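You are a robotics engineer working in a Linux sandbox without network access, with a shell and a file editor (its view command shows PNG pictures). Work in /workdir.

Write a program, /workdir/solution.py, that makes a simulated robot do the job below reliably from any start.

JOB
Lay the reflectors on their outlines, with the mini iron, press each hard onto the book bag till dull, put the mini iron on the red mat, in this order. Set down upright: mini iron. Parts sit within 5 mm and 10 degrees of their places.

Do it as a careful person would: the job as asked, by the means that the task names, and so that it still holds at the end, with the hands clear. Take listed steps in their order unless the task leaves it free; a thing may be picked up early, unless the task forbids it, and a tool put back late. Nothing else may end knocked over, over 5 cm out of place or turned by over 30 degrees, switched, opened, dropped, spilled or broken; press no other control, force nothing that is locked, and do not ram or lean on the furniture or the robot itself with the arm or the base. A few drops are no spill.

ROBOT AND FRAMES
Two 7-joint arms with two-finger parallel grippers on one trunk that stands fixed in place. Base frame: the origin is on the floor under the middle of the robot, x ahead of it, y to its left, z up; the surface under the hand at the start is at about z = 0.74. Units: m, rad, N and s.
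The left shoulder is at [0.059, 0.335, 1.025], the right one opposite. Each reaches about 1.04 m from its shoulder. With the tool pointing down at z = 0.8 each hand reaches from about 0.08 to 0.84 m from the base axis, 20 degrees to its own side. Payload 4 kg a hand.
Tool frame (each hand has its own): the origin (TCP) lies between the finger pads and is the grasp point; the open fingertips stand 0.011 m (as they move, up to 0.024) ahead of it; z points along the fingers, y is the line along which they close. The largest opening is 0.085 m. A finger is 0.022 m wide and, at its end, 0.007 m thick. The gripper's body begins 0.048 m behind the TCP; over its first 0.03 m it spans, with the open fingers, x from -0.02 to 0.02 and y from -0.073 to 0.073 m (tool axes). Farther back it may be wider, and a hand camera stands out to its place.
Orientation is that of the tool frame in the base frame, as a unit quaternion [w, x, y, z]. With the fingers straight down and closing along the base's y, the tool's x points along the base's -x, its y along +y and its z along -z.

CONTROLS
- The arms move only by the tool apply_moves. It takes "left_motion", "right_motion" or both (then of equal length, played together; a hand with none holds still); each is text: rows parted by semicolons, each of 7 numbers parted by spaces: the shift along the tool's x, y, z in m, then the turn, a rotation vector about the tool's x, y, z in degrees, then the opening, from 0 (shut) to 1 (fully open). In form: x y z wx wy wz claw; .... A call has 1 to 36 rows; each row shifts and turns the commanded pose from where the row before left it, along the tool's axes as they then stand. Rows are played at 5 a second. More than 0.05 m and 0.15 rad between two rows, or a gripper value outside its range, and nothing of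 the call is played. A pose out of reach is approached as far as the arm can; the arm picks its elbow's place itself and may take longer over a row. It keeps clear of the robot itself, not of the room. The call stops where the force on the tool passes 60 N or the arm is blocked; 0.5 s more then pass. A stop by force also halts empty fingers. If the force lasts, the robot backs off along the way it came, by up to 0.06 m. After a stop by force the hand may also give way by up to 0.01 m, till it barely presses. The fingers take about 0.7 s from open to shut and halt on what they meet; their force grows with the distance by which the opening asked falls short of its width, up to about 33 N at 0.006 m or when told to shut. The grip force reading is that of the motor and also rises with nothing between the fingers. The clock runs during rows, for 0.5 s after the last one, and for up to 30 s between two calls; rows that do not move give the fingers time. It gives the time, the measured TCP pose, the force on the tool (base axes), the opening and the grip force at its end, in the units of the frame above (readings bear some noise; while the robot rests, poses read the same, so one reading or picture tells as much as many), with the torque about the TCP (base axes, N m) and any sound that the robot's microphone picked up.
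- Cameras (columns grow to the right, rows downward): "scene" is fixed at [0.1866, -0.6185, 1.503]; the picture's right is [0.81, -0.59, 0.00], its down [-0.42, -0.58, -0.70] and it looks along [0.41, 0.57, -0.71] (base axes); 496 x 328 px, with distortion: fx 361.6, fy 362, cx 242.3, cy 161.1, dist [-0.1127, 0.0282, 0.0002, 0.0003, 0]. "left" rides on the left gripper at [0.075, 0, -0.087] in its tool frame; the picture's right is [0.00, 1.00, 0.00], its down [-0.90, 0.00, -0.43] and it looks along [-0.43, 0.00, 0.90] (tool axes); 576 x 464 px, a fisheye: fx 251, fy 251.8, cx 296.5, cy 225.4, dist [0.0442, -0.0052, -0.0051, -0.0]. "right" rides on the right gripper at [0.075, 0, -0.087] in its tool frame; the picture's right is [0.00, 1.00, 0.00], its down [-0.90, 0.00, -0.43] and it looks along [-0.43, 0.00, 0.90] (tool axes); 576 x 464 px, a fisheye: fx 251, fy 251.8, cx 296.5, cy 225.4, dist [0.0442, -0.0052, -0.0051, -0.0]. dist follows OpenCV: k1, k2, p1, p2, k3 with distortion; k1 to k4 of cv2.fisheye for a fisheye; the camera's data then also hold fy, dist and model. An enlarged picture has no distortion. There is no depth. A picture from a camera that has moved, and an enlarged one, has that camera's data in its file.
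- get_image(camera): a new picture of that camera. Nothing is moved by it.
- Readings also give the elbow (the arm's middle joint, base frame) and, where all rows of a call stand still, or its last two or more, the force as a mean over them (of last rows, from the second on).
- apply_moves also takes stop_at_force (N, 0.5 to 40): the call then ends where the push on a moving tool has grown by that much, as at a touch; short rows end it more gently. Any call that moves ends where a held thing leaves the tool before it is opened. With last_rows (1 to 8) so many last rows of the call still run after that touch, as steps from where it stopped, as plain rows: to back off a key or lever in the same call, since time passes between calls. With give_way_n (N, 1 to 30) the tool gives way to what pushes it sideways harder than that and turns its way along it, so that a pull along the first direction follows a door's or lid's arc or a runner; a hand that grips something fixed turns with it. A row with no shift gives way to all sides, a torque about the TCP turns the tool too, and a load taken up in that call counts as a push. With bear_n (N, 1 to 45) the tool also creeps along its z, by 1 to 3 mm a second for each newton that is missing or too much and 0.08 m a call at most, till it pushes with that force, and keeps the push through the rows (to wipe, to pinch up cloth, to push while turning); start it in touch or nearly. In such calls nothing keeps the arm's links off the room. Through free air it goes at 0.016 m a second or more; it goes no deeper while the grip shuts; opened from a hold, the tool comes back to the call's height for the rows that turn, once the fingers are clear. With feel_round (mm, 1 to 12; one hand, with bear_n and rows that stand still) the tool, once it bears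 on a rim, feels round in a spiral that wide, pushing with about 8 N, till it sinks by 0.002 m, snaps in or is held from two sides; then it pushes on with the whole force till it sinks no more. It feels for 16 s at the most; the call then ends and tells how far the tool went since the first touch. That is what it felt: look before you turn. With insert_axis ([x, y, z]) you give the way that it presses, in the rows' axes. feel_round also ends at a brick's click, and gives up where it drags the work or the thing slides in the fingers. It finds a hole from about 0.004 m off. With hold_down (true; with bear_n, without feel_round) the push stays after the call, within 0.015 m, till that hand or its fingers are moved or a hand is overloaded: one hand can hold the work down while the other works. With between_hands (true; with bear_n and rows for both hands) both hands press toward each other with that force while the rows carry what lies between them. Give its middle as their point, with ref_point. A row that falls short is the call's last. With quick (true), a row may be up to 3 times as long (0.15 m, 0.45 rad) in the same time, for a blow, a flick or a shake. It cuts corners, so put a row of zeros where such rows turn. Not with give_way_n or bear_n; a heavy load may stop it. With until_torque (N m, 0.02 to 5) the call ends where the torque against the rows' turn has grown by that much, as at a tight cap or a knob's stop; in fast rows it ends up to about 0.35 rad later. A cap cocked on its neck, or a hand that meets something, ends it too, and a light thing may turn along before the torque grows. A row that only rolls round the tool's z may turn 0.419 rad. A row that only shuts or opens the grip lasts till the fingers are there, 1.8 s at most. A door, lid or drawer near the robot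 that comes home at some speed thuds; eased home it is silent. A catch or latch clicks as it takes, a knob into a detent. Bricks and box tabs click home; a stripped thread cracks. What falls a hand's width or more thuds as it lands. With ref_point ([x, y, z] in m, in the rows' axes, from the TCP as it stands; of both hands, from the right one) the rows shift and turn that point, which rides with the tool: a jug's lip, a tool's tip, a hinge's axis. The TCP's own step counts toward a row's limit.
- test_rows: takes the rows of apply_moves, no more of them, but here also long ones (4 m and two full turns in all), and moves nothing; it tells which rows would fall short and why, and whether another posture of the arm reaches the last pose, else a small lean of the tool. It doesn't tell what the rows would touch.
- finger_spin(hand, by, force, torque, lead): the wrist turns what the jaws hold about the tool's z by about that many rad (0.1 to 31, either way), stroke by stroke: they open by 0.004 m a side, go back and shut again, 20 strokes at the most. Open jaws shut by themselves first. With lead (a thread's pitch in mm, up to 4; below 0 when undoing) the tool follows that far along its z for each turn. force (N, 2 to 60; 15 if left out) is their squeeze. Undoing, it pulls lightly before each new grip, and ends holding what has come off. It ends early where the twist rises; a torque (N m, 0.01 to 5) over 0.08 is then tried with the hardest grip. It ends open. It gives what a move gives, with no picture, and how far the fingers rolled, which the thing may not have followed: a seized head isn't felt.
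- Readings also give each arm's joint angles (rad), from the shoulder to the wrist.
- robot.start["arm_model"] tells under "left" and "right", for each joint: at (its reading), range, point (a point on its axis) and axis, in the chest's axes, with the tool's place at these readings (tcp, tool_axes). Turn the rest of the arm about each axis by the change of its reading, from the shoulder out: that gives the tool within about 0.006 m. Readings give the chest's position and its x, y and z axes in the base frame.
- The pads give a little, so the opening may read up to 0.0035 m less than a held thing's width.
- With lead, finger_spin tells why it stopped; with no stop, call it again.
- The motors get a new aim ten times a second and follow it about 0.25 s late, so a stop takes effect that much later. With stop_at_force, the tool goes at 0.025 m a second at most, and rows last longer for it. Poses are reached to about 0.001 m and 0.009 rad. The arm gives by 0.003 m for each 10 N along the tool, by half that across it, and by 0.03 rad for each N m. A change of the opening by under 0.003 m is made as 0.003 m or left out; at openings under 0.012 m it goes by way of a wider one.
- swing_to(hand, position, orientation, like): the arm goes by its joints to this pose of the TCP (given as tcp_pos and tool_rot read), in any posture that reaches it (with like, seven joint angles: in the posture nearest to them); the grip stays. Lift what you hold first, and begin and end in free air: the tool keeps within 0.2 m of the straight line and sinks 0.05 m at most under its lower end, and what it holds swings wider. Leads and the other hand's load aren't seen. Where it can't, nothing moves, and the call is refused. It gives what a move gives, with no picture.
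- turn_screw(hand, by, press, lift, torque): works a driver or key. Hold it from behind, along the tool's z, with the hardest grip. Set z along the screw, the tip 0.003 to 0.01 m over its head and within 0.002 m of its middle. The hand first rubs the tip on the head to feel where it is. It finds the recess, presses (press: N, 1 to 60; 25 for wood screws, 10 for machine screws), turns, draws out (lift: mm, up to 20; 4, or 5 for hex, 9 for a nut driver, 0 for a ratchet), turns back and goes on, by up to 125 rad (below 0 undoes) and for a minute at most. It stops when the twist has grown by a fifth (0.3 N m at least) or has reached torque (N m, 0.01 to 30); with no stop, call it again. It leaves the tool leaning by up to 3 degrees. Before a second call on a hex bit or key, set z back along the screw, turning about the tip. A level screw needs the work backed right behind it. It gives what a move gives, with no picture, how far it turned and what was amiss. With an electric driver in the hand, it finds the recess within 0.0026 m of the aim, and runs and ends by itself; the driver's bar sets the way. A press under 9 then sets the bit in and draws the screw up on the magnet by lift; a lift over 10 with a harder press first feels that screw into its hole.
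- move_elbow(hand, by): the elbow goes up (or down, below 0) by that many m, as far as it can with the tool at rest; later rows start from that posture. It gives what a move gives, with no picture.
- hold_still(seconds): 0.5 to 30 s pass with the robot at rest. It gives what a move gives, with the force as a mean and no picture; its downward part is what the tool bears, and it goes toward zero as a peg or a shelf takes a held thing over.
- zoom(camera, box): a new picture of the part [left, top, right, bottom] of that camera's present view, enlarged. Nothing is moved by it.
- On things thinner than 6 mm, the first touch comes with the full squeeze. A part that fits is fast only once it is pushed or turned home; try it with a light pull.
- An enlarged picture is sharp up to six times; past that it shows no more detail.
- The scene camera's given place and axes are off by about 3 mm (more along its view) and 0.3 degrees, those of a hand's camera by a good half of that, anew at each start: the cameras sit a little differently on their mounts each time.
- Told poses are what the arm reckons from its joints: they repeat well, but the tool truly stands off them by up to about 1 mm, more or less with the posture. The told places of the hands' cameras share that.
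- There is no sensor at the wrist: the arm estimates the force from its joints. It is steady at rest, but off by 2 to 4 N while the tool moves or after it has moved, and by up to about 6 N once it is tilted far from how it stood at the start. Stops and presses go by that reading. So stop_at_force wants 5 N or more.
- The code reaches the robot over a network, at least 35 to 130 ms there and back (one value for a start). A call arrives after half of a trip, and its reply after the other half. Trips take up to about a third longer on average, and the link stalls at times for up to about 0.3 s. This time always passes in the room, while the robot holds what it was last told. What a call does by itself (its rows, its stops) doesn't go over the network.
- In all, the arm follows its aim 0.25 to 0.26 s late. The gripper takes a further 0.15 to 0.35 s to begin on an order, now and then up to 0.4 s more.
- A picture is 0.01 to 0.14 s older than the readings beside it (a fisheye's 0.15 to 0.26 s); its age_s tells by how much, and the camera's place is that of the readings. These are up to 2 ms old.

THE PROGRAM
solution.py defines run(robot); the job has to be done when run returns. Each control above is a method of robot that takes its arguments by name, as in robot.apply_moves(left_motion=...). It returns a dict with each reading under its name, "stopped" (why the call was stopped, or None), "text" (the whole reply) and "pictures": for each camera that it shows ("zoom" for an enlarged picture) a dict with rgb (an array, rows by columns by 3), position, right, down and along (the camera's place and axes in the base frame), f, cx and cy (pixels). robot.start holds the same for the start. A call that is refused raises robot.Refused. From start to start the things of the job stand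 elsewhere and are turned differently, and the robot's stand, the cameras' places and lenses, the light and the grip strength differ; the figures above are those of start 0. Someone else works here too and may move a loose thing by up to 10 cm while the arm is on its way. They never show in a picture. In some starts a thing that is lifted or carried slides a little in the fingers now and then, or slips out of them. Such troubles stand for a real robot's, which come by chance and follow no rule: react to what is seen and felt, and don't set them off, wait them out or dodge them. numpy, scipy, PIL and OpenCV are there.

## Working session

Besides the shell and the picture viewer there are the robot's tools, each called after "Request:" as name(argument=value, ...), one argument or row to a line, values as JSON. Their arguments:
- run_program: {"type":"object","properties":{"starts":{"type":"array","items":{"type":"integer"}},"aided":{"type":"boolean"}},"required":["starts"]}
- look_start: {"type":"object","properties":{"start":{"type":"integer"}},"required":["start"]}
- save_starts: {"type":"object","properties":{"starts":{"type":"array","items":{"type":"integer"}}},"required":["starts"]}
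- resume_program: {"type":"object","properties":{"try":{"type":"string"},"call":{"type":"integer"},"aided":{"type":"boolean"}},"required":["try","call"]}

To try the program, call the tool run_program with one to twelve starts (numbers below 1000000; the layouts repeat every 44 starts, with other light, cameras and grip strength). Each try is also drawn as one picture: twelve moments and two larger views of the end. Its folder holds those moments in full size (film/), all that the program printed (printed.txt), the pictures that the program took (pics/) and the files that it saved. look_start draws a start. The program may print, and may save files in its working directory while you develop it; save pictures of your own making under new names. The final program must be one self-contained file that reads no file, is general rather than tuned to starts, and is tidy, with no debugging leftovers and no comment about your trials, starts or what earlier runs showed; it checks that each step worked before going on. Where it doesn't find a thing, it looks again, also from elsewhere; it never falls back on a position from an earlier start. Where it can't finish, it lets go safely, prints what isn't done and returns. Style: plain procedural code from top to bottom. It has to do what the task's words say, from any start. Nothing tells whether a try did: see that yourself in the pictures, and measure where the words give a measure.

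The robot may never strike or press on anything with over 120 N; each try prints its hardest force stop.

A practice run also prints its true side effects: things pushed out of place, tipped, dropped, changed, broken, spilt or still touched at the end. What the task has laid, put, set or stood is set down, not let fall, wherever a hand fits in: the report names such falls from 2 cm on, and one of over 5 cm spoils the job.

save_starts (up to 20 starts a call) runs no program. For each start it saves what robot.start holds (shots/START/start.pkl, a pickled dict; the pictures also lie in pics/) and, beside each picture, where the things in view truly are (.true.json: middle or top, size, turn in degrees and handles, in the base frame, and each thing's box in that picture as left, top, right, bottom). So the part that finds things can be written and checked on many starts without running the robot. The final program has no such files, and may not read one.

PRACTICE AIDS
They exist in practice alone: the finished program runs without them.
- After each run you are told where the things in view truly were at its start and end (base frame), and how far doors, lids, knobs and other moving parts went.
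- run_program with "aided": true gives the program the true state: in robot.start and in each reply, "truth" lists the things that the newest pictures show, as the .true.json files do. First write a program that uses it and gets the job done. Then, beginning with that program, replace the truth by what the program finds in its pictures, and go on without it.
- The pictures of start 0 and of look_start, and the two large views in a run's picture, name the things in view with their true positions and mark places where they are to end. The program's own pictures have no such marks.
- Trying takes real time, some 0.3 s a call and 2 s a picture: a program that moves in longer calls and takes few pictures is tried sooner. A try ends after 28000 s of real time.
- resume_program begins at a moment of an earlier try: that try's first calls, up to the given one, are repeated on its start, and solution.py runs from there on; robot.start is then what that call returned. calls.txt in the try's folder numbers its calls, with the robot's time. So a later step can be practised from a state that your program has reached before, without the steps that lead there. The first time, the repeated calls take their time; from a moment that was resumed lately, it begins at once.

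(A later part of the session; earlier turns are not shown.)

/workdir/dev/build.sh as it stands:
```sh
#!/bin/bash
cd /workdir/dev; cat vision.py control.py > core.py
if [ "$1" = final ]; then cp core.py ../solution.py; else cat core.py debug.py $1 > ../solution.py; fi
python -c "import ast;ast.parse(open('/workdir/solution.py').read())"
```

Request:
run_program(
  starts=[400,401,402,403,404,405,406,407,408,409,410,411],
)

```text
start 400: the program ran to its end; ended at 616 s after 284 calls; force stops 0; side effects: none; picture: runs/039_start400/film.png
truly, at the start (base frame, m): book bag middle [0.604, -0.13, 0.756], turned -90.0 degrees; reflective chevron middle [0.607, 0.233, 0.757], turned -90.0 degrees; reflective chevron middle [0.607, 0.165, 0.757], turned -90.0 degrees; reflective chevron middle [0.607, 0.097, 0.757], turned -90.0 degrees; reflective dot middle [0.522, 0.21, 0.757], turned -90.0 degrees; reflective dot middle [0.522, 0.12, 0.757], turned -90.0 degrees; reflective bar middle [0.697, 0.233, 0.757], turned -90.0 degrees; reflective bar middle [0.697, 0.165, 0.757], turned -90.0 degrees; reflective bar middle [0.697, 0.097, 0.757], turned -90.0 degrees; mini iron middle [0.591, -0.42, 0.792], turned 0.0 degrees; red mat top [0.587, -0.42, 0.754], turned 0.0 degrees; mini iron slider middle [0.631, -0.42, 0.792], slid to 0.011 (shut 0.0, open 0.011); red mat middle [0.587, -0.42, 0.751], turned 0.0 degrees; reflector board middle [0.607, -0.13, 0.748], turned -90.0 degrees
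truly, at the end (base frame, m): book bag middle [0.607, -0.128, 0.756], turned -90.0 degrees; reflective chevron middle [0.621, -0.075, 0.766], turned -90.0 degrees; reflective chevron middle [0.62, -0.129, 0.766], turned -89.0 degrees; reflective chevron middle [0.619, -0.181, 0.766], turned -89.0 degrees; reflective dot middle [0.62, -0.013, 0.766], turned -30.0 degrees; reflective dot middle [0.619, -0.243, 0.766], turned -150.0 degrees; reflective bar middle [0.54, -0.032, 0.766], turned -1.0 degrees; reflective bar middle [0.54, -0.128, 0.766], turned 180.0 degrees; reflective bar middle [0.54, -0.223, 0.766], turned 180.0 degrees; mini iron middle [0.588, -0.419, 0.792], turned -1.0 degrees; red mat top [0.588, -0.42, 0.754], turned 0.0 degrees; mini iron slider middle [0.629, -0.42, 0.792], slid to 0.011 (shut 0.0, open 0.011); red mat middle [0.588, -0.42, 0.751], turned 0.0 degrees; reflector board middle [0.608, -0.13, 0.748], turned -90.0 degrees
truly, parts that move: mini iron slider slides from 0 (shut) to 11 (open) mm: 11 at the start, 11 to 11 on the way, 11 at the end
All reflectors are pressed on, and the iron is on its mat.

start 401: the program ran to its end; ended at 492 s after 251 calls; force stops 0; side effects: none; picture: runs/039_start401/film.png
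truly, at the start (base frame, m): book bag middle [0.604, -0.03, 0.756], turned -90.0 degrees; reflective chevron middle [0.607, 0.333, 0.757], turned -90.0 degrees; reflective chevron middle [0.607, 0.265, 0.757], turned -90.0 degrees; reflective chevron middle [0.607, 0.197, 0.757], turned -90.0 degrees; reflective dot middle [0.522, 0.31, 0.757], turned -90.0 degrees; reflective dot middle [0.522, 0.22, 0.757], turned -90.0 degrees; reflective bar middle [0.697, 0.333, 0.757], turned -90.0 degrees; reflective bar middle [0.697, 0.265, 0.757], turned -90.0 degrees; reflective bar middle [0.697, 0.197, 0.757], turned -90.0 degrees; mini iron middle [0.591, -0.32, 0.792], turned 0.0 degrees; red mat top [0.587, -0.32, 0.754], turned 0.0 degrees; mini iron slider middle [0.631, -0.32, 0.792], slid to 0.011 (shut 0.0, open 0.011); red mat middle [0.587, -0.32, 0.751], turned 0.0 degrees; reflector board middle [0.607, -0.03, 0.748], turned -90.0 degrees; reflector leaflet middle [0.876, -0.035, 0.873], turned -90.0 degrees
truly, at the end (base frame, m): book bag middle [0.606, -0.028, 0.756], turned -90.0 degrees; reflective chevron middle [0.62, 0.027, 0.766], turned -90.0 degrees; reflective chevron middle [0.62, -0.028, 0.766], turned -90.0 degrees; reflective chevron middle [0.62, -0.083, 0.766], turned -89.0 degrees; reflective dot middle [0.617, 0.088, 0.766], turned -38.0 degrees; reflective dot middle [0.619, -0.144, 0.766], turned -60.0 degrees; reflective bar middle [0.539, 0.067, 0.766], turned 0.0 degrees; reflective bar middle [0.539, -0.028, 0.766], turned 0.0 degrees; reflective bar middle [0.538, -0.122, 0.766], turned 179.0 degrees; mini iron middle [0.589, -0.319, 0.792], turned -1.0 degrees; red mat top [0.587, -0.32, 0.754], turned 0.0 degrees; mini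 iron slider middle [0.629, -0.32, 0.792], slid to 0.011 (shut 0.0, open 0.011); red mat middle [0.587, -0.32, 0.751], turned 0.0 degrees
truly, parts that move: mini iron slider slides from 0 (shut) to 11 (open) mm: 11 at the start, 11 to 11 on the way, 11 at the end
All reflectors are pressed on, and the iron is on its mat.

start 402: the program ran to its end; ended at 504 s after 252 calls; force stops 0; side effects: none; picture: runs/039_start402/film.png
truly, at the start (base frame, m): book bag middle [0.604, -0.03, 0.756], turned -90.0 degrees; reflective chevron middle [0.607, 0.333, 0.757], turned -90.0 degrees; reflective chevron middle [0.607, 0.265, 0.757], turned -90.0 degrees; reflective chevron middle [0.607, 0.197, 0.757], turned -90.0 degrees; reflective dot middle [0.522, 0.31, 0.757], turned -90.0 degrees; reflective dot middle [0.522, 0.22, 0.757], turned -90.0 degrees; reflective bar middle [0.697, 0.333, 0.757], turned -90.0 degrees; reflective bar middle [0.697, 0.265, 0.757], turned -90.0 degrees; reflective bar middle [0.697, 0.197, 0.757], turned -90.0 degrees; mini iron middle [0.591, -0.32, 0.792], turned 0.0 degrees; red mat top [0.587, -0.32, 0.754], turned 0.0 degrees; mini iron slider middle [0.631, -0.32, 0.792], slid to 0.011 (shut 0.0, open 0.011); red mat middle [0.587, -0.32, 0.751], turned 0.0 degrees; reflector board middle [0.607, -0.03, 0.748], turned -90.0 degrees
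truly, at the end (base frame, m): book bag middle [0.606, -0.028, 0.756], turned -90.0 degrees; reflective chevron middle [0.62, 0.029, 0.766], turned -90.0 degrees; reflective chevron middle [0.62, -0.028, 0.766], turned -90.0 degrees; reflective chevron middle [0.619, -0.084, 0.766], turned -90.0 degrees; reflective dot middle [0.619, 0.086, 0.766], turned -30.0 degrees; reflective dot middle [0.619, -0.144, 0.766], turned -60.0 degrees; reflective bar middle [0.539, 0.066, 0.766], turned 0.0 degrees; reflective bar middle [0.54, -0.028, 0.766], turned 0.0 degrees; reflective bar middle [0.54, -0.122, 0.766], turned 180.0 degrees; mini iron middle [0.59, -0.32, 0.792], turned 0.0 degrees; red mat top [0.588, -0.32, 0.754], turned 0.0 degrees; mini iron slider middle [0.63, -0.32, 0.792], slid to 0.011 (shut 0.0, open 0.011); red mat middle [0.588, -0.32, 0.751], turned 0.0 degrees
truly, parts that move: mini iron slider slides from 0 (shut) to 11 (open) mm: 11 at the start, 11 to 11 on the way, 11 at the end
All reflectors are pressed on, and the iron is on its mat.

start 403: the program ran to its end; ended at 495 s after 253 calls; force stops 0; side effects: none; picture: runs/039_start403/film.png
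truly, at the start (base frame, m): book bag middle [0.604, -0.08, 0.756], turned -90.0 degrees; reflective chevron middle [0.607, 0.283, 0.757], turned -90.0 degrees; reflective chevron middle [0.607, 0.215, 0.757], turned -90.0 degrees; reflective chevron middle [0.607, 0.147, 0.757], turned -90.0 degrees; reflective dot middle [0.522, 0.26, 0.757], turned -90.0 degrees; reflective dot middle [0.522, 0.17, 0.757], turned -90.0 degrees; reflective bar middle [0.697, 0.283, 0.757], turned -90.0 degrees; reflective bar middle [0.697, 0.215, 0.757], turned -90.0 degrees; reflective bar middle [0.697, 0.147, 0.757], turned -90.0 degrees; mini iron middle [0.591, -0.37, 0.792], turned 0.0 degrees; red mat top [0.587, -0.37, 0.754], turned 0.0 degrees; mini iron slider middle [0.631, -0.37, 0.792], slid to 0.011 (shut 0.0, open 0.011); red mat middle [0.587, -0.37, 0.751], turned 0.0 degrees; reflector board middle [0.607, -0.08, 0.748], turned -90.0 degrees
truly, at the end (base frame, m): book bag middle [0.606, -0.078, 0.756], turned -90.0 degrees; reflective chevron middle [0.619, -0.022, 0.766], turned -90.0 degrees; reflective chevron middle [0.619, -0.078, 0.766], turned -90.0 degrees; reflective chevron middle [0.618, -0.133, 0.766], turned -89.0 degrees; reflective dot middle [0.619, 0.037, 0.766], turned -29.0 degrees; reflective dot middle [0.618, -0.194, 0.766], turned -150.0 degrees; reflective bar middle [0.539, 0.017, 0.766], turned 0.0 degrees; reflective bar middle [0.539, -0.078, 0.766], turned 0.0 degrees; reflective bar middle [0.538, -0.173, 0.766], turned 179.0 degrees; mini iron middle [0.588, -0.37, 0.792], turned 0.0 degrees; red mat top [0.587, -0.37, 0.754], turned 0.0 degrees; mini iron slider middle [0.628, -0.371, 0.792], slid to 0.011 (shut 0.0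, open 0.011); red mat middle [0.587, -0.37, 0.751], turned 0.0 degrees; reflector board middle [0.607, -0.08, 0.748], turned -90.0 degrees
truly, parts that move: mini iron slider slides from 0 (shut) to 11 (open) mm: 11 at the start, 11 to 11 on the way, 11 at the end
All reflectors are pressed on, and the iron is on its mat.

start 404: the program ran to its end; ended at 499 s after 255 calls; force stops 0; side effects: none; picture: runs/039_start404/film.png
truly, at the start (base frame, m): book bag middle [0.604, -0.03, 0.756], turned -90.0 degrees; reflective chevron middle [0.607, 0.333, 0.757], turned -90.0 degrees; reflective chevron middle [0.607, 0.265, 0.757], turned -90.0 degrees; reflective chevron middle [0.607, 0.197, 0.757], turned -90.0 degrees; reflective dot middle [0.522, 0.31, 0.757], turned -90.0 degrees; reflective dot middle [0.522, 0.22, 0.757], turned -90.0 degrees; reflective bar middle [0.697, 0.333, 0.757], turned -90.0 degrees; reflective bar middle [0.697, 0.265, 0.757], turned -90.0 degrees; reflective bar middle [0.697, 0.197, 0.757], turned -90.0 degrees; mini iron middle [0.591, -0.32, 0.792], turned 0.0 degrees; red mat top [0.587, -0.32, 0.754], turned 0.0 degrees; mini iron slider middle [0.631, -0.32, 0.792], slid to 0.011 (shut 0.0, open 0.011); red mat middle [0.587, -0.32, 0.751], turned 0.0 degrees; reflector board middle [0.607, -0.03, 0.748], turned -90.0 degrees
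truly, at the end (base frame, m): book bag middle [0.607, -0.028, 0.756], turned -90.0 degrees; reflective chevron middle [0.621, 0.027, 0.766], turned -89.0 degrees; reflective chevron middle [0.62, -0.029, 0.766], turned -90.0 degrees; reflective chevron middle [0.619, -0.083, 0.766], turned -90.0 degrees; reflective dot middle [0.619, 0.087, 0.766], turned -30.0 degrees; reflective dot middle [0.618, -0.143, 0.766], turned -29.0 degrees; reflective bar middle [0.54, 0.067, 0.766], turned 1.0 degrees; reflective bar middle [0.539, -0.028, 0.766], turned 0.0 degrees; reflective bar middle [0.539, -0.123, 0.766], turned 180.0 degrees; mini iron middle [0.588, -0.32, 0.792], turned 0.0 degrees; red mat top [0.588, -0.32, 0.754], turned 0.0 degrees; mini iron slider middle [0.628, -0.319, 0.792], slid to 0.011 (shut 0.0, open 0.011); red mat middle [0.588, -0.32, 0.751], turned 0.0 degrees
truly, parts that move: mini iron slider slides from 0 (shut) to 11 (open) mm: 11 at the start, 11 to 11 on the way, 11 at the end
All reflectors are pressed on, and the iron is on its mat.

start 405: the program ran to its end; ended at 486 s after 251 calls; force stops 0; side effects: none; picture: runs/039_start405/film.png
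truly, at the start (base frame, m): book bag middle [0.654, 0.02, 0.756], turned -90.0 degrees; reflective chevron middle [0.657, 0.383, 0.757], turned -90.0 degrees; reflective chevron middle [0.657, 0.315, 0.757], turned -90.0 degrees; reflective chevron middle [0.657, 0.247, 0.757], turned -90.0 degrees; reflective dot middle [0.572, 0.36, 0.757], turned -90.0 degrees; reflective dot middle [0.572, 0.27, 0.757], turned -90.0 degrees; reflective bar middle [0.747, 0.383, 0.757], turned -90.0 degrees; reflective bar middle [0.747, 0.315, 0.757], turned -90.0 degrees; reflective bar middle [0.747, 0.247, 0.757], turned -90.0 degrees; mini iron middle [0.641, -0.27, 0.792], turned 0.0 degrees; red mat top [0.637, -0.27, 0.754], turned 0.0 degrees; mini iron slider middle [0.681, -0.27, 0.792], slid to 0.011 (shut 0.0, open 0.011); reflector board middle [0.657, 0.02, 0.748], turned -90.0 degrees; red mat middle [0.637, -0.27, 0.751], turned 0.0 degrees
truly, at the end (base frame, m): book bag middle [0.656, 0.022, 0.756], turned -90.0 degrees; reflective chevron middle [0.67, 0.076, 0.766], turned -89.0 degrees; reflective chevron middle [0.669, 0.021, 0.766], turned -89.0 degrees; reflective chevron middle [0.67, -0.034, 0.766], turned -90.0 degrees; reflective dot middle [0.669, 0.136, 0.766], turned -30.0 degrees; reflective dot middle [0.669, -0.094, 0.766], turned -60.0 degrees; reflective bar middle [0.589, 0.116, 0.766], turned 1.0 degrees; reflective bar middle [0.588, 0.021, 0.766], turned 1.0 degrees; reflective bar middle [0.588, -0.074, 0.766], turned 1.0 degrees; mini iron middle [0.638, -0.27, 0.792], turned 0.0 degrees; red mat top [0.637, -0.27, 0.754], turned 0.0 degrees; red mat middle [0.637, -0.27, 0.751], turned 0.0 degrees; mini iron slider middle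 [0.678, -0.27, 0.792], slid to 0.011 (shut 0.0, open 0.011)
truly, parts that move: mini iron slider slides from 0 (shut) to 11 (open) mm: 11 at the start, 11 to 11 on the way, 11 at the end
All reflectors are pressed on, and the iron is on its mat.

start 406: the program ran to its end; ended at 501 s after 253 calls; force stops 0; side effects: none; picture: runs/039_start406/film.png
truly, at the start (base frame, m): book bag middle [0.604, -0.08, 0.756], turned -90.0 degrees; reflective chevron middle [0.607, 0.283, 0.757], turned -90.0 degrees; reflective chevron middle [0.607, 0.215, 0.757], turned -90.0 degrees; reflective chevron middle [0.607, 0.147, 0.757], turned -90.0 degrees; reflective dot middle [0.522, 0.26, 0.757], turned -90.0 degrees; reflective dot middle [0.522, 0.17, 0.757], turned -90.0 degrees; reflective bar middle [0.697, 0.283, 0.757], turned -90.0 degrees; reflective bar middle [0.697, 0.215, 0.757], turned -90.0 degrees; reflective bar middle [0.697, 0.147, 0.757], turned -90.0 degrees; mini iron middle [0.591, -0.37, 0.792], turned 0.0 degrees; red mat top [0.587, -0.37, 0.754], turned 0.0 degrees; mini iron slider middle [0.631, -0.37, 0.792], slid to 0.011 (shut 0.0, open 0.011); red mat middle [0.587, -0.37, 0.751], turned 0.0 degrees; reflector board middle [0.607, -0.08, 0.748], turned -90.0 degrees
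truly, at the end (base frame, m): book bag middle [0.606, -0.078, 0.756], turned -90.0 degrees; reflective chevron middle [0.619, -0.023, 0.766], turned -89.0 degrees; reflective chevron middle [0.619, -0.08, 0.766], turned -89.0 degrees; reflective chevron middle [0.619, -0.134, 0.766], turned -90.0 degrees; reflective dot middle [0.618, 0.037, 0.766], turned -30.0 degrees; reflective dot middle [0.619, -0.194, 0.766], turned -149.0 degrees; reflective bar middle [0.539, 0.016, 0.766], turned 0.0 degrees; reflective bar middle [0.54, -0.079, 0.766], turned 0.0 degrees; reflective bar middle [0.539, -0.173, 0.766], turned 178.0 degrees; mini iron middle [0.588, -0.369, 0.792], turned 0.0 degrees; red mat top [0.587, -0.37, 0.754], turned 0.0 degrees; mini iron slider middle [0.628, -0.369, 0.792], slid to 0.011 (shut 0.0, open 0.011); red mat middle [0.587, -0.37, 0.751], turned 0.0 degrees; reflector board middle [0.607, -0.08, 0.748], turned -90.0 degrees
truly, parts that move: mini iron slider slides from 0 (shut) to 11 (open) mm: 11 at the start, 11 to 11 on the way, 11 at the end
All reflectors are pressed on, and the iron is on its mat.

start 407: the program ran to its end; ended at 609 s after 300 calls; force stops 0; side effects: none; picture: runs/039_start407/film.png
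truly, at the start (base frame, m): book bag middle [0.604, -0.03, 0.756], turned -90.0 degrees; reflective chevron middle [0.607, 0.333, 0.757], turned -90.0 degrees; reflective chevron middle [0.607, 0.265, 0.757], turned -90.0 degrees; reflective chevron middle [0.607, 0.197, 0.757], turned -90.0 degrees; reflective dot middle [0.522, 0.31, 0.757], turned -90.0 degrees; reflective dot middle [0.522, 0.22, 0.757], turned -90.0 degrees; reflective bar middle [0.697, 0.333, 0.757], turned -90.0 degrees; reflective bar middle [0.697, 0.265, 0.757], turned -90.0 degrees; reflective bar middle [0.697, 0.197, 0.757], turned -90.0 degrees; mini iron middle [0.591, -0.32, 0.792], turned 0.0 degrees; red mat top [0.587, -0.32, 0.754], turned 0.0 degrees; mini iron slider middle [0.631, -0.32, 0.792], slid to 0.011 (shut 0.0, open 0.011); red mat middle [0.587, -0.32, 0.751], turned 0.0 degrees; reflector board middle [0.607, -0.03, 0.748], turned -90.0 degrees
truly, at the end (base frame, m): book bag middle [0.606, -0.026, 0.756], turned -90.0 degrees; reflective chevron middle [0.619, 0.027, 0.766], turned -90.0 degrees; reflective chevron middle [0.62, -0.029, 0.766], turned -90.0 degrees; reflective chevron middle [0.62, -0.084, 0.766], turned -90.0 degrees; reflective dot middle [0.62, 0.088, 0.766], turned -30.0 degrees; reflective dot middle [0.62, -0.143, 0.766], turned -60.0 degrees; reflective bar middle [0.54, 0.068, 0.766], turned 1.0 degrees; reflective bar middle [0.539, -0.027, 0.766], turned 0.0 degrees; reflective bar middle [0.54, -0.121, 0.766], turned 180.0 degrees; mini iron middle [0.589, -0.323, 0.792], turned -1.0 degrees; red mat top [0.588, -0.322, 0.754], turned 0.0 degrees; mini iron slider middle [0.629, -0.323, 0.792], slid to 0.011 (shut 0.0, open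 0.011); red mat middle [0.588, -0.322, 0.751], turned 0.0 degrees
truly, parts that move: mini iron slider slides from 0 (shut) to 11 (open) mm: 11 at the start, 11 to 11 on the way, 11 at the end
All reflectors are pressed on, and the iron is on its mat.

start 408: the program ran to its end; ended at 522 s after 261 calls; force stops 0; side effects: none; picture: runs/039_start408/film.png
truly, at the start (base frame, m): book bag middle [0.654, 0.07, 0.756], turned -90.0 degrees; reflective chevron middle [0.657, 0.433, 0.757], turned -90.0 degrees; reflective chevron middle [0.657, 0.365, 0.757], turned -90.0 degrees; reflective chevron middle [0.657, 0.297, 0.757], turned -90.0 degrees; reflective dot middle [0.572, 0.41, 0.757], turned -90.0 degrees; reflective dot middle [0.572, 0.32, 0.757], turned -90.0 degrees; reflective bar middle [0.747, 0.433, 0.757], turned -90.0 degrees; reflective bar middle [0.747, 0.365, 0.757], turned -90.0 degrees; reflective bar middle [0.747, 0.297, 0.757], turned -90.0 degrees; mini iron middle [0.641, -0.22, 0.792], turned 0.0 degrees; red mat top [0.637, -0.22, 0.754], turned 0.0 degrees; mini iron slider middle [0.681, -0.22, 0.792], slid to 0.011 (shut 0.0, open 0.011); red mat middle [0.637, -0.22, 0.751], turned 0.0 degrees; reflector board middle [0.657, 0.07, 0.748], turned -90.0 degrees
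truly, at the end (base frame, m): book bag middle [0.656, 0.072, 0.756], turned -90.0 degrees; reflective chevron middle [0.668, 0.129, 0.766], turned -90.0 degrees; reflective chevron middle [0.67, 0.071, 0.766], turned -90.0 degrees; reflective chevron middle [0.67, 0.017, 0.766], turned -90.0 degrees; reflective dot middle [0.668, 0.187, 0.766], turned -30.0 degrees; reflective dot middle [0.668, -0.043, 0.766], turned -30.0 degrees; reflective bar middle [0.588, 0.168, 0.766], turned 0.0 degrees; reflective bar middle [0.589, 0.072, 0.766], turned 0.0 degrees; reflective bar middle [0.59, -0.024, 0.766], turned 0.0 degrees; mini iron middle [0.637, -0.219, 0.792], turned 0.0 degrees; red mat top [0.637, -0.22, 0.754], turned 0.0 degrees; red mat middle [0.637, -0.22, 0.751], turned 0.0 degrees; mini iron slider middle [0.678, -0.219, 0.792], slid to 0.011 (shut 0.0, open 0.011)
truly, parts that move: mini iron slider slides from 0 (shut) to 11 (open) mm: 11 at the start, 11 to 11 on the way, 11 at the end
All reflectors are pressed on, and the iron is on its mat.

start 409: the program ran to its end; ended at 501 s after 250 calls; force stops 0; side effects: none; picture: runs/039_start409/film.png
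truly, at the start (base frame, m): book bag middle [0.604, -0.03, 0.756], turned -90.0 degrees; reflective chevron middle [0.607, 0.333, 0.757], turned -90.0 degrees; reflective chevron middle [0.607, 0.265, 0.757], turned -90.0 degrees; reflective chevron middle [0.607, 0.197, 0.757], turned -90.0 degrees; reflective dot middle [0.522, 0.31, 0.757], turned -90.0 degrees; reflective dot middle [0.522, 0.22, 0.757], turned -90.0 degrees; reflective bar middle [0.697, 0.333, 0.757], turned -90.0 degrees; reflective bar middle [0.697, 0.265, 0.757], turned -90.0 degrees; reflective bar middle [0.697, 0.197, 0.757], turned -90.0 degrees; mini iron middle [0.591, -0.32, 0.792], turned 0.0 degrees; red mat top [0.587, -0.32, 0.754], turned 0.0 degrees; mini iron slider middle [0.631, -0.32, 0.792], slid to 0.011 (shut 0.0, open 0.011); reflector board middle [0.607, -0.03, 0.748], turned -90.0 degrees; red mat middle [0.587, -0.32, 0.751], turned 0.0 degrees
truly, at the end (base frame, m): book bag middle [0.606, -0.027, 0.756], turned -90.0 degrees; reflective chevron middle [0.62, 0.027, 0.766], turned -90.0 degrees; reflective chevron middle [0.62, -0.027, 0.766], turned -90.0 degrees; reflective chevron middle [0.62, -0.083, 0.766], turned -90.0 degrees; reflective dot middle [0.619, 0.087, 0.766], turned -30.0 degrees; reflective dot middle [0.62, -0.143, 0.766], turned -60.0 degrees; reflective bar middle [0.539, 0.067, 0.766], turned 0.0 degrees; reflective bar middle [0.541, -0.028, 0.766], turned 0.0 degrees; reflective bar middle [0.539, -0.122, 0.766], turned 178.0 degrees; mini iron middle [0.588, -0.32, 0.792], turned 0.0 degrees; red mat top [0.588, -0.32, 0.754], turned 0.0 degrees; mini iron slider middle [0.628, -0.32, 0.792], slid to 0.011 (shut 0.0, open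 0.011); red mat middle [0.588, -0.32, 0.751], turned 0.0 degrees
truly, parts that move: mini iron slider slides from 0 (shut) to 11 (open) mm: 11 at the start, 11 to 11 on the way, 11 at the end
All reflectors are pressed on, and the iron is on its mat.

start 410: the program ran to its end; ended at 491 s after 250 calls; force stops 0; side effects: none; picture: runs/039_start410/film.png
truly, at the start (base frame, m): book bag middle [0.604, -0.03, 0.756], turned -90.0 degrees; reflective chevron middle [0.607, 0.333, 0.757], turned -90.0 degrees; reflective chevron middle [0.607, 0.265, 0.757], turned -90.0 degrees; reflective chevron middle [0.607, 0.197, 0.757], turned -90.0 degrees; reflective dot middle [0.522, 0.31, 0.757], turned -90.0 degrees; reflective dot middle [0.522, 0.22, 0.757], turned -90.0 degrees; reflective bar middle [0.697, 0.333, 0.757], turned -90.0 degrees; reflective bar middle [0.697, 0.265, 0.757], turned -90.0 degrees; reflective bar middle [0.697, 0.197, 0.757], turned -90.0 degrees; mini iron middle [0.591, -0.32, 0.792], turned 0.0 degrees; red mat top [0.587, -0.32, 0.754], turned 0.0 degrees; mini iron slider middle [0.631, -0.32, 0.792], slid to 0.011 (shut 0.0, open 0.011); red mat middle [0.587, -0.32, 0.751], turned 0.0 degrees; reflector board middle [0.607, -0.03, 0.748], turned -90.0 degrees
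truly, at the end (base frame, m): book bag middle [0.606, -0.028, 0.756], turned -90.0 degrees; reflective chevron middle [0.618, 0.027, 0.766], turned -91.0 degrees; reflective chevron middle [0.619, -0.027, 0.766], turned -90.0 degrees; reflective chevron middle [0.62, -0.083, 0.766], turned -89.0 degrees; reflective dot middle [0.618, 0.088, 0.766], turned -31.0 degrees; reflective dot middle [0.619, -0.144, 0.766], turned -61.0 degrees; reflective bar middle [0.539, 0.066, 0.766], turned 0.0 degrees; reflective bar middle [0.539, -0.028, 0.766], turned 0.0 degrees; reflective bar middle [0.54, -0.123, 0.766], turned 179.0 degrees; mini iron middle [0.588, -0.319, 0.792], turned 0.0 degrees; red mat top [0.588, -0.32, 0.754], turned 0.0 degrees; mini iron slider middle [0.629, -0.319, 0.792], slid to 0.011 (shut 0.0, open 0.011); red mat middle [0.588, -0.32, 0.751], turned 0.0 degrees
truly, parts that move: mini iron slider slides from 0 (shut) to 11 (open) mm: 11 at the start, 11 to 11 on the way, 11 at the end
All reflectors are pressed on, and the iron is on its mat.

start 411: the program ran to its end; ended at 489 s after 251 calls; force stops 0; side effects: none; picture: runs/039_start411/film.png
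truly, at the start (base frame, m): book bag middle [0.604, -0.03, 0.756], turned -90.0 degrees; reflective chevron middle [0.607, 0.333, 0.757], turned -90.0 degrees; reflective chevron middle [0.607, 0.265, 0.757], turned -90.0 degrees; reflective chevron middle [0.607, 0.197, 0.757], turned -90.0 degrees; reflective dot middle [0.522, 0.31, 0.757], turned -90.0 degrees; reflective dot middle [0.522, 0.22, 0.757], turned -90.0 degrees; reflective bar middle [0.697, 0.333, 0.757], turned -90.0 degrees; reflective bar middle [0.697, 0.265, 0.757], turned -90.0 degrees; reflective bar middle [0.697, 0.197, 0.757], turned -90.0 degrees; mini iron middle [0.591, -0.32, 0.792], turned 0.0 degrees; red mat top [0.587, -0.32, 0.754], turned 0.0 degrees; mini iron slider middle [0.631, -0.32, 0.792], slid to 0.011 (shut 0.0, open 0.011); red mat middle [0.587, -0.32, 0.751], turned 0.0 degrees; reflector board middle [0.607, -0.03, 0.748], turned -90.0 degrees
truly, at the end (base frame, m): book bag middle [0.606, -0.028, 0.756], turned -90.0 degrees; reflective chevron middle [0.619, 0.027, 0.766], turned -89.0 degrees; reflective chevron middle [0.619, -0.028, 0.766], turned -90.0 degrees; reflective chevron middle [0.62, -0.083, 0.766], turned -90.0 degrees; reflective dot middle [0.619, 0.087, 0.766], turned -30.0 degrees; reflective dot middle [0.62, -0.143, 0.766], turned -60.0 degrees; reflective bar middle [0.54, 0.066, 0.766], turned 0.0 degrees; reflective bar middle [0.539, -0.028, 0.766], turned 0.0 degrees; reflective bar middle [0.54, -0.123, 0.766], turned -180.0 degrees; mini iron middle [0.589, -0.32, 0.792], turned 0.0 degrees; red mat top [0.587, -0.32, 0.754], turned 0.0 degrees; mini iron slider middle [0.629, -0.32, 0.792], slid to 0.011 (shut 0.0, open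 0.011); red mat middle [0.587, -0.32, 0.751], turned 0.0 degrees
truly, parts that move: mini iron slider slides from 0 (shut) to 11 (open) mm: 11 at the start, 11 to 11 on the way, 11 at the end
All reflectors are pressed on, and the iron is on its mat.
```

```bash
cd /workdir/runs; ls 039_start401/pics | tail -8; ls 039_start401/film | tail -4; sed -n '1,3p;20,30p' 039_start401/calls.txt | cut -c1-160; for s in 400 401 407 408; do echo $s $(ls 039_start$s/pics/*.png | wc -l); done
```

```text
281_zoom.json
281_zoom.png
283_zoom.json
283_zoom.png
291_zoom.json
291_zoom.png
293_zoom.json
293_zoom.png
08_260s.png
09_325s.png
10_403s.png
11_492s.png
1 3.5 s swing_to
2 7.2 s swing_to
3 7.2 s get_image
20 45.6 s apply_moves
21 48.7 s apply_moves
22 49.9 s apply_moves
23 49.9 s zoom
24 51.5 s apply_moves
25 53.3 s apply_moves
26 55.9 s apply_moves
27 57.0 s apply_moves
28 58.6 s apply_moves
29 58.6 s zoom
30 61.4 s apply_moves
400 54
401 50
407 57
408 51
```

```bash
cd /workdir/runs; python - <<'E'
import glob,cv2,json,numpy as np,sys
sys.path.insert(0,'/workdir/dev')
T=[]
for s in range(400,412):
    fs=sorted(glob.glob(f'039_start{s}/pics/*_zoom.png'))
    best=None
    for f in fs[-7:]:
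        im=cv2.imread(f); b,g,r=[im[...,i].astype(float) for i in range(3)]
        share=((b>1.5*r)&(b>1.25*g)).mean()
        if best is None or share>best[0]: best=(share,im)
    im=cv2.resize(best[1],(330,330),interpolation=cv2.INTER_AREA)[30:270]
    cv2.putText(im,str(s),(4,18),0,0.6,(0,255,255),2); T.append(im)
cv2.imwrite('/workdir/dev/t.png',np.vstack([np.hstack(T[i:i+4]) for i in (0,4,8)]))
for s in (400,407):
    fs=sorted(glob.glob(f'039_start{s}/pics/*_zoom.png')); T=[]
    for f in fs:
        im=cv2.resize(cv2.imread(f),(130,130),interpolation=cv2.INTER_AREA); cv2.putText(im,f.split('/')[-1][:3],(2,12),0,0.45,(0,255,255),1); T.append(im)
    while len(T)%11: T.append(T[0]*0)
    cv2.imwrite(f'/workdir/dev/t{s}.png',np.vstack([np.hstack(T[i:i+11]) for i in range(0,len(T),11)]))
E
```

```text
(no output)
```

View /workdir/dev/t.png

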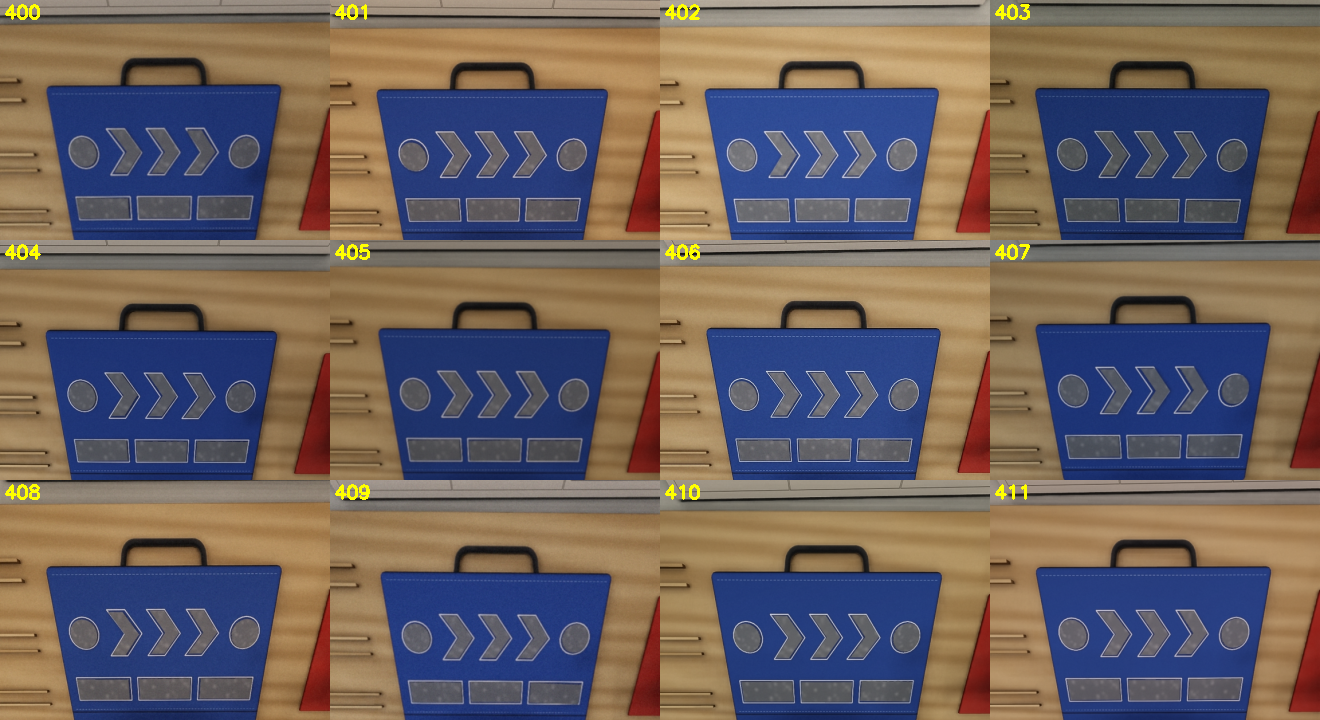

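View /workdir/dev/t407.png

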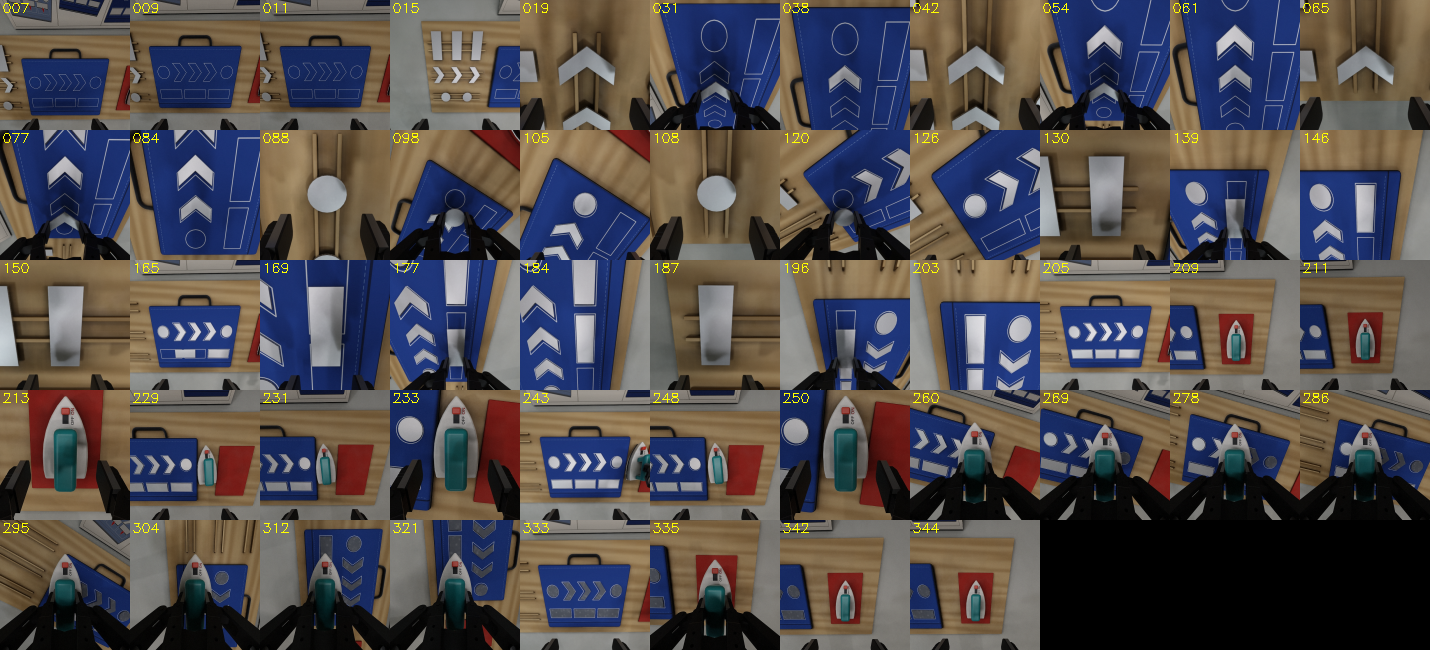

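View /workdir/dev/t400.png

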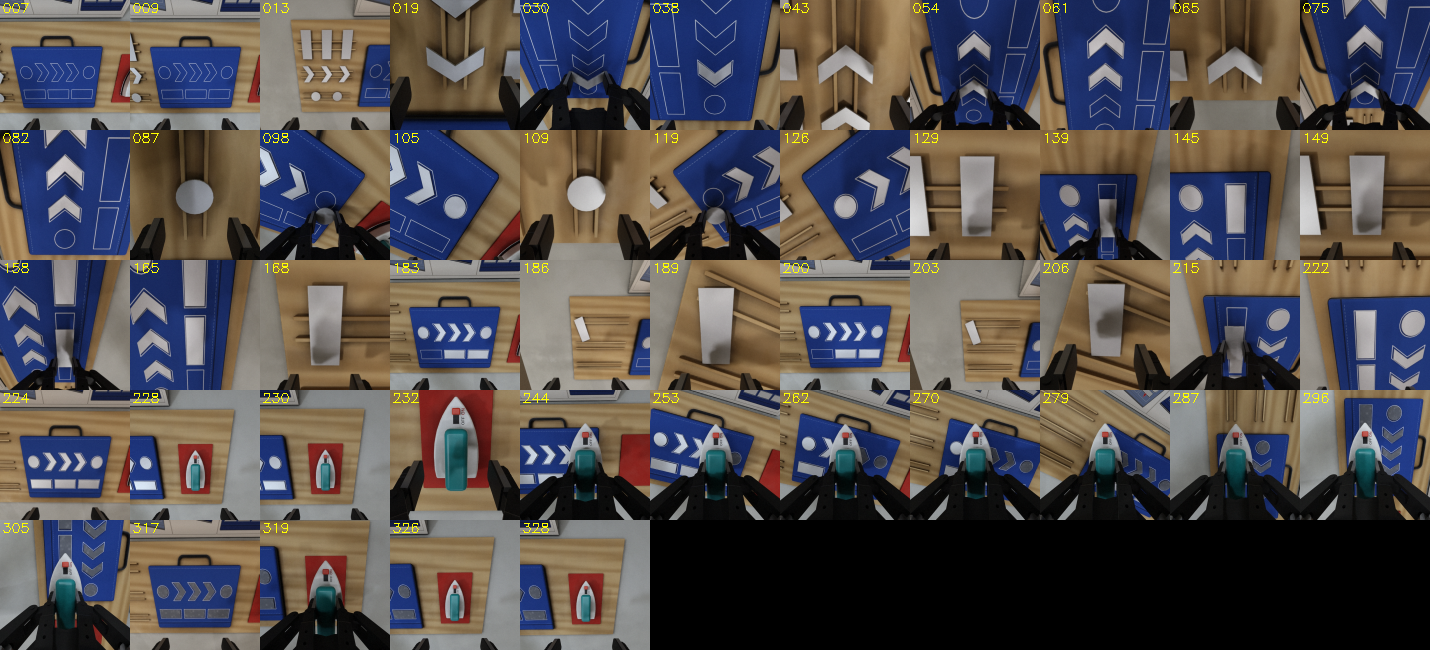

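```bash
cd /workdir/dev; ./build.sh
```

```text
(no output)
```

Request:
run_program(
  starts=[407],
  aided=true,
)

```text
start 407: the program ran to its end; ended at 533 s after 251 calls; force stops 0; side effects: none; picture: runs/040_start407/film.png
truly, at the start (base frame, m): book bag middle [0.604, -0.03, 0.756], turned -90.0 degrees; reflective chevron middle [0.607, 0.333, 0.757], turned -90.0 degrees; reflective chevron middle [0.607, 0.265, 0.757], turned -90.0 degrees; reflective chevron middle [0.607, 0.197, 0.757], turned -90.0 degrees; reflective dot middle [0.522, 0.31, 0.757], turned -90.0 degrees; reflective dot middle [0.522, 0.22, 0.757], turned -90.0 degrees; reflective bar middle [0.697, 0.333, 0.757], turned -90.0 degrees; reflective bar middle [0.697, 0.265, 0.757], turned -90.0 degrees; reflective bar middle [0.697, 0.197, 0.757], turned -90.0 degrees; mini iron middle [0.591, -0.32, 0.792], turned 0.0 degrees; red mat top [0.587, -0.32, 0.754], turned 0.0 degrees; mini iron slider middle [0.631, -0.32, 0.792], slid to 0.011 (shut 0.0, open 0.011); red mat middle [0.587, -0.32, 0.751], turned 0.0 degrees; reflector board middle [0.607, -0.03, 0.748], turned -90.0 degrees
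truly, at the end (base frame, m): book bag middle [0.606, -0.028, 0.756], turned -90.0 degrees; reflective chevron middle [0.619, 0.027, 0.766], turned -90.0 degrees; reflective chevron middle [0.62, -0.029, 0.766], turned -90.0 degrees; reflective chevron middle [0.619, -0.084, 0.766], turned -90.0 degrees; reflective dot middle [0.619, 0.087, 0.766], turned -30.0 degrees; reflective dot middle [0.618, -0.143, 0.766], turned -30.0 degrees; reflective bar middle [0.539, 0.067, 0.766], turned 0.0 degrees; reflective bar middle [0.54, -0.028, 0.766], turned 0.0 degrees; reflective bar middle [0.54, -0.123, 0.766], turned 180.0 degrees; mini iron middle [0.588, -0.319, 0.792], turned 0.0 degrees; red mat top [0.588, -0.32, 0.754], turned 0.0 degrees; mini iron slider middle [0.628, -0.319, 0.792], slid to 0.011 (shut 0.0, open 0.011); red mat middle [0.588, -0.32, 0.751], turned 0.0 degrees
truly, parts that move: mini iron slider slides from 0 (shut) to 11 (open) mm: 11 at the start, 11 to 11 on the way, 11 at the end
All reflectors are pressed on, and the iron is on its mat.
```

```bash
cd /workdir/dev; ./build.sh final; cmp ../solution.py solution_039.py && echo clean; f=../runs/040_start407/log.txt; n=$(grep -n "> grasp_iron" $f | head -1 | cut -d: -f1); sed -n "$((n+7)),+62p" $f | grep -v "judge\|note_spare" | sed 's/  */ /g; s/ q \[[^]]*\]//; s/the force on the tool changed.*/F/; s/the held thing left.*/LEFT/; s/ (.* hand)//; s/ apply//' | cut -c1-150
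```

```text
clean
 < find_iron < [ 0.5699 -0.3192 0.7555] 360.2 m0.00> [([0.591, -0.32, 0.792], 0.0, 0)]
 # 162 t=329.9 right [0.5734, -0.3188, 0.8734] o 0.0605 F [-0.9, 3.3, -1.2] 
 # 163 t=332.5 right [0.5732, -0.3191, 0.828] o 0.0605 F [-0.7, 1.9, 2.9] {'stop_at_force': 10} 
 > grip_handle [, right, 0.8134]
 # 164 t=334.1 right [0.5728, -0.3192, 0.8282] o 0.0423 F [-1.6, 2.8, 1.6] 
 # 165 t=336.1 right [0.5732, -0.3196, 0.8101] o 0.0423 F [-1.3, 1.3, 1.8] {'stop_at_force': 6} stopped in row 7: F
 # 166 t=338.4 right [0.5733, -0.3196, 0.8114] o 0.0277 F [0.1, 0.9, 4.8] 
 < grip_handle None 
 # 167 t=339.7 right [0.5728, -0.3193, 0.8577] o 0.0277 F [0.0, 0.2, -4.7] 
< grasp_iron None 
> press [, right, <O dot [ 0.618 -0.144] laid t1 p0 miss 1.8 shine 1.51>, 285]
 # 168 t=342.1 right [0.5726, -0.243, 0.8589] o 0.0277 F [-0.5, 0.8, -4.4] 
 # 169 t=343.1 right [0.5723, -0.2426, 0.8799] o 0.0277 F [2.4, 1.6, -4.8] 
 # 170 t=344.3 right [0.572, -0.2435, 0.8805] o 0.0277 F [1.7, 1.3, -3.8] 
 # 171 t=346.3 right [0.6144, -0.1456, 0.8802] o 0.0277 F [0.6, 1.6, -4.3] 
 # 172 zoom {'camera': 'right', 'box': [129, 65, 461, 396]} pic 34 press
 < check_hold None <iron [ 0.6113 -0.1454 0.8222] 375.1 m0.00>[-0.018 -0.001 0.0553]([0.631, -0.141, 0.86], 15.0, 0)
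 < follow_bag True <bag [ 0.5861 -0.0306 0.7669] 90.0 llllllll>[([0.604, -0.03, 0.756], -90.0, 0)]
 # 173 t=347.9 right [0.6109, -0.1466, 0.8797] o 0.0277 F [1.2, 2.1, -4.8] 
 # 174 t=351.7 right [0.6112, -0.1466, 0.825] o 0.0277 F [-0.9, 1.1, -0.8] {'stop_at_force': 6} stopped in row 16: F
 # 175 t=359.5 right [0.6119, -0.1459, 0.8248] o 0.0277 F [-5.4, -0.7, 33.8] {'bear_n': 35} 
 # 176 t=361.0 right [0.6155, -0.1454, 0.8457] o 0.0277 F [-0.5, 1.6, -3.8] 
 # 177 t=362.0 right [0.6153, -0.1453, 0.8727] o 0.0277 F [0.3, 1.0, -5.3] 
 # 178 t=363.2 right [0.6106, -0.1461, 0.8724] o 0.0277 F [1.3, 1.3, -4.0] 
< press True 
> press [, right, <O chevron [ 0.615 -0.085] laid t1 p0 miss 0.6 shine 1.64>, 105]
 # 179 t=364.9 right [0.6103, -0.0879, 0.8721] o 0.0277 F [-0.9, 1.7, -3.6] 
 # 180 zoom {'camera': 'right', 'box': [125, 61, 463, 399]} pic 35 press
 < check_hold None <iron [ 0.6077 -0.0877 0.8132] 375.0 m0.00>[-0.0176 -0.0006 0.0563]([0.627, -0.084, 0.852], 15.0, 1)
 < follow_bag True <bag [ 0.5863 -0.0302 0.7671] 90.0 llllllll>[([0.605, -0.03, 0.756], -90.0, 0)]
 # 181 t=366.4 right [0.61, -0.0861, 0.8731] o 0.0277 F [-1.1, 2.0, -4.4] 
 # 182 t=369.9 right [0.6111, -0.0858, 0.8252] o 0.0277 F [-0.1, 0.0, -3.1] {'stop_at_force': 6} stopped in row 14: F
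 # 183 t=377.6 right [0.6109, -0.0858, 0.8249] o 0.0277 F [-3.4, -2.1, 33.0] {'bear_n': 35} 
 # 184 t=379.0 right [0.6139, -0.0845, 0.8423] o 0.0277 F [1.2, 1.7, -3.8] 
 # 185 t=380.2 right [0.6139, -0.0837, 0.8733] o 0.0277 F [0.7, 1.2, -4.2] 
 # 186 t=381.4 right [0.6101, -0.0869, 0.873] o 0.0277 F [0.3, 2.7, -4.4] 
< press True 
> press [, right, <O chevron [ 0.615 -0.029] laid t1 p0 miss 0.9 shine 1.70>, 105]
 # 187 t=383.1 right [0.6085, -0.0313, 0.8722] o 0.0277 F [-0.1, -0.4, -7.5] 
 # 188 zoom {'camera': 'right', 'box': [127, 59, 465, 397]} pic 36 press
 < check_hold None <iron [ 0.6057 -0.031 0.8132] 375.0 m0.00>[-0.0178 -0.0008 0.0563]([0.625, -0.027, 0.852], 15.0, 1)
 < follow_bag True <bag [ 0.5865 -0.0293 0.7671] 90.0 llllllll>[([0.605, -0.029, 0.756], -90.0, 0)]
 # 189 t=384.6 right [0.6112, -0.0309, 0.8731] o 0.0277 F [-0.2, 0.2, -7.4] 
 # 190 t=388.0 right [0.611, -0.0305, 0.8254] o 0.0277 F [0.5, 0.6, -3.0] {'stop_at_force': 6} stopped in row 14: F
 # 191 t=395.7 right [0.6113, -0.0301, 0.825] o 0.0277 F [-5.0, -2.1, 33.6] {'bear_n': 35} 
 # 192 t=397.3 right [0.6148, -0.0298, 0.8417] o 0.0277 F [-0.6, 1.2, -4.7] 
 # 193 t=398.5 right [0.6152, -0.0297, 0.873] o 0.0277 F [-0.7, 0.1, -3.0] 
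 # 194 t=399.7 right [0.6096, -0.0297, 0.8731] o 0.0277 F [-1.2, 0.5, -4.5] 
< press True 
> press [, right, <O chevron [0.615 0.026] laid t1 p0 miss 0.3 shine 1.69>, 105]
 # 195 t=401.3 right [0.6103, 0.0233, 0.8728] o 0.0277 F [-1.7, 0.1, -3.3] 
 # 196 zoom {'camera': 'right', 'box': [125, 61, 463, 398]} pic 37 press
 < check_hold None <iron [0.607 0.0235 0.8135] 375.1 m0.00>[-0.0182 -0.001 0.0565]([0.627, 0.028, 0.853], 15.0, 1)
 < follow_bag True <bag [ 0.5873 -0.0292 0.7669] 90.0 llllllll>[([0.605, -0.029, 0.756], -90.0, 0)]
 # 197 t=402.9 right [0.6107, 0.024, 0.8728] o 0.0277 F [-1.8, 0.5, -3.9] 
 # 198 t=406.2 right [0.6125, 0.0252, 0.8307] o 0.0277 F [1.0, 0.2, -1.9] {'stop_at_force': 6} stopped in row 13: F
 # 199 t=414.0 right [0.6122, 0.0254, 0.8248] o 0.0277 F [0.1, 0.0, 32.7] {'bear_n': 35} 
 # 200 t=415.5 right [0.6147, 0.0256, 0.8394] o 0.0277 F [-0.1, 1.6, -3.8] 
 # 201 t=416.7 right [0.6148, 0.0265, 0.8788] o 0.0277 F [1.3, 1.2, -5.3] 
 # 202 t=417.9 right [0.6112, 0.0234, 0.8778] o 0.0277 F [1.4, 2.1, -5.3] 
< press True 
> press [, right, <O dot [0.616 0.086] laid t1 p0 miss 0.7 shine 1.55>, 300]
 # 203 t=419.9 right [0.612, 0.0828, 0.8781] o 0.0277 F [-0.1, 0.3, -4.1] 
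```

```bash
cd /workdir/runs/039_start407; grep -n zoom calls.txt | awk -F: '{print $2}' | sed -n '33,42p' | xargs -d'\n'; sed -n '183,217p' calls.txt | sed 's/apply_moves/m/' | xargs -d'\n' printf '%s; '; ls pics | grep -E '^2[1-5][0-9].*png' | xargs; python - <<'E'
import cv2,numpy as np
T=[cv2.resize(cv2.imread(f'pics/{n}_zoom.png'),(420,420),interpolation=cv2.INTER_AREA) for n in ('233','243','250')]
cv2.imwrite('/workdir/dev/t.png',np.hstack(T))
E
```

```text
176 346.3 s zoom 178 348.5 s zoom 192 371.1 s zoom 194 372.4 s zoom 196 374.9 s zoom 205 392.2 s zoom 210 405.4 s zoom 212 407.8 s zoom 221 422.1 s zoom 229 440.7 s zoom
183 358.2 s m; 184 359.6 s m; 185 361.9 s m; 186 362.8 s m; 187 364.0 s m; 188 365.3 s m; 189 367.5 s m; 190 369.1 s m; 191 371.1 s m; 192 371.1 s zoom; 193 372.4 s m; 194 372.4 s zoom; 195 374.9 s m; 196 374.9 s zoom; 197 376.2 s m; 198 378.7 s m; 199 380.5 s m; 200 382.5 s m; 201 384.5 s m; 202 385.9 s m; 203 386.4 s m; 204 392.1 s m; 205 392.2 s zoom; 206 396.1 s m; 207 397.7 s m; 208 403.5 s m; 209 405.3 s m; 210 405.4 s zoom; 211 407.8 s m; 212 407.8 s zoom; 213 409.1 s m; 214 411.7 s m; 215 413.1 s m; 216 415.3 s m; 217 417.6 s m; 211_zoom.png 213_zoom.png 229_zoom.png 231_zoom.png 233_zoom.png 243_zoom.png 248_zoom.png 250_zoom.png
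```

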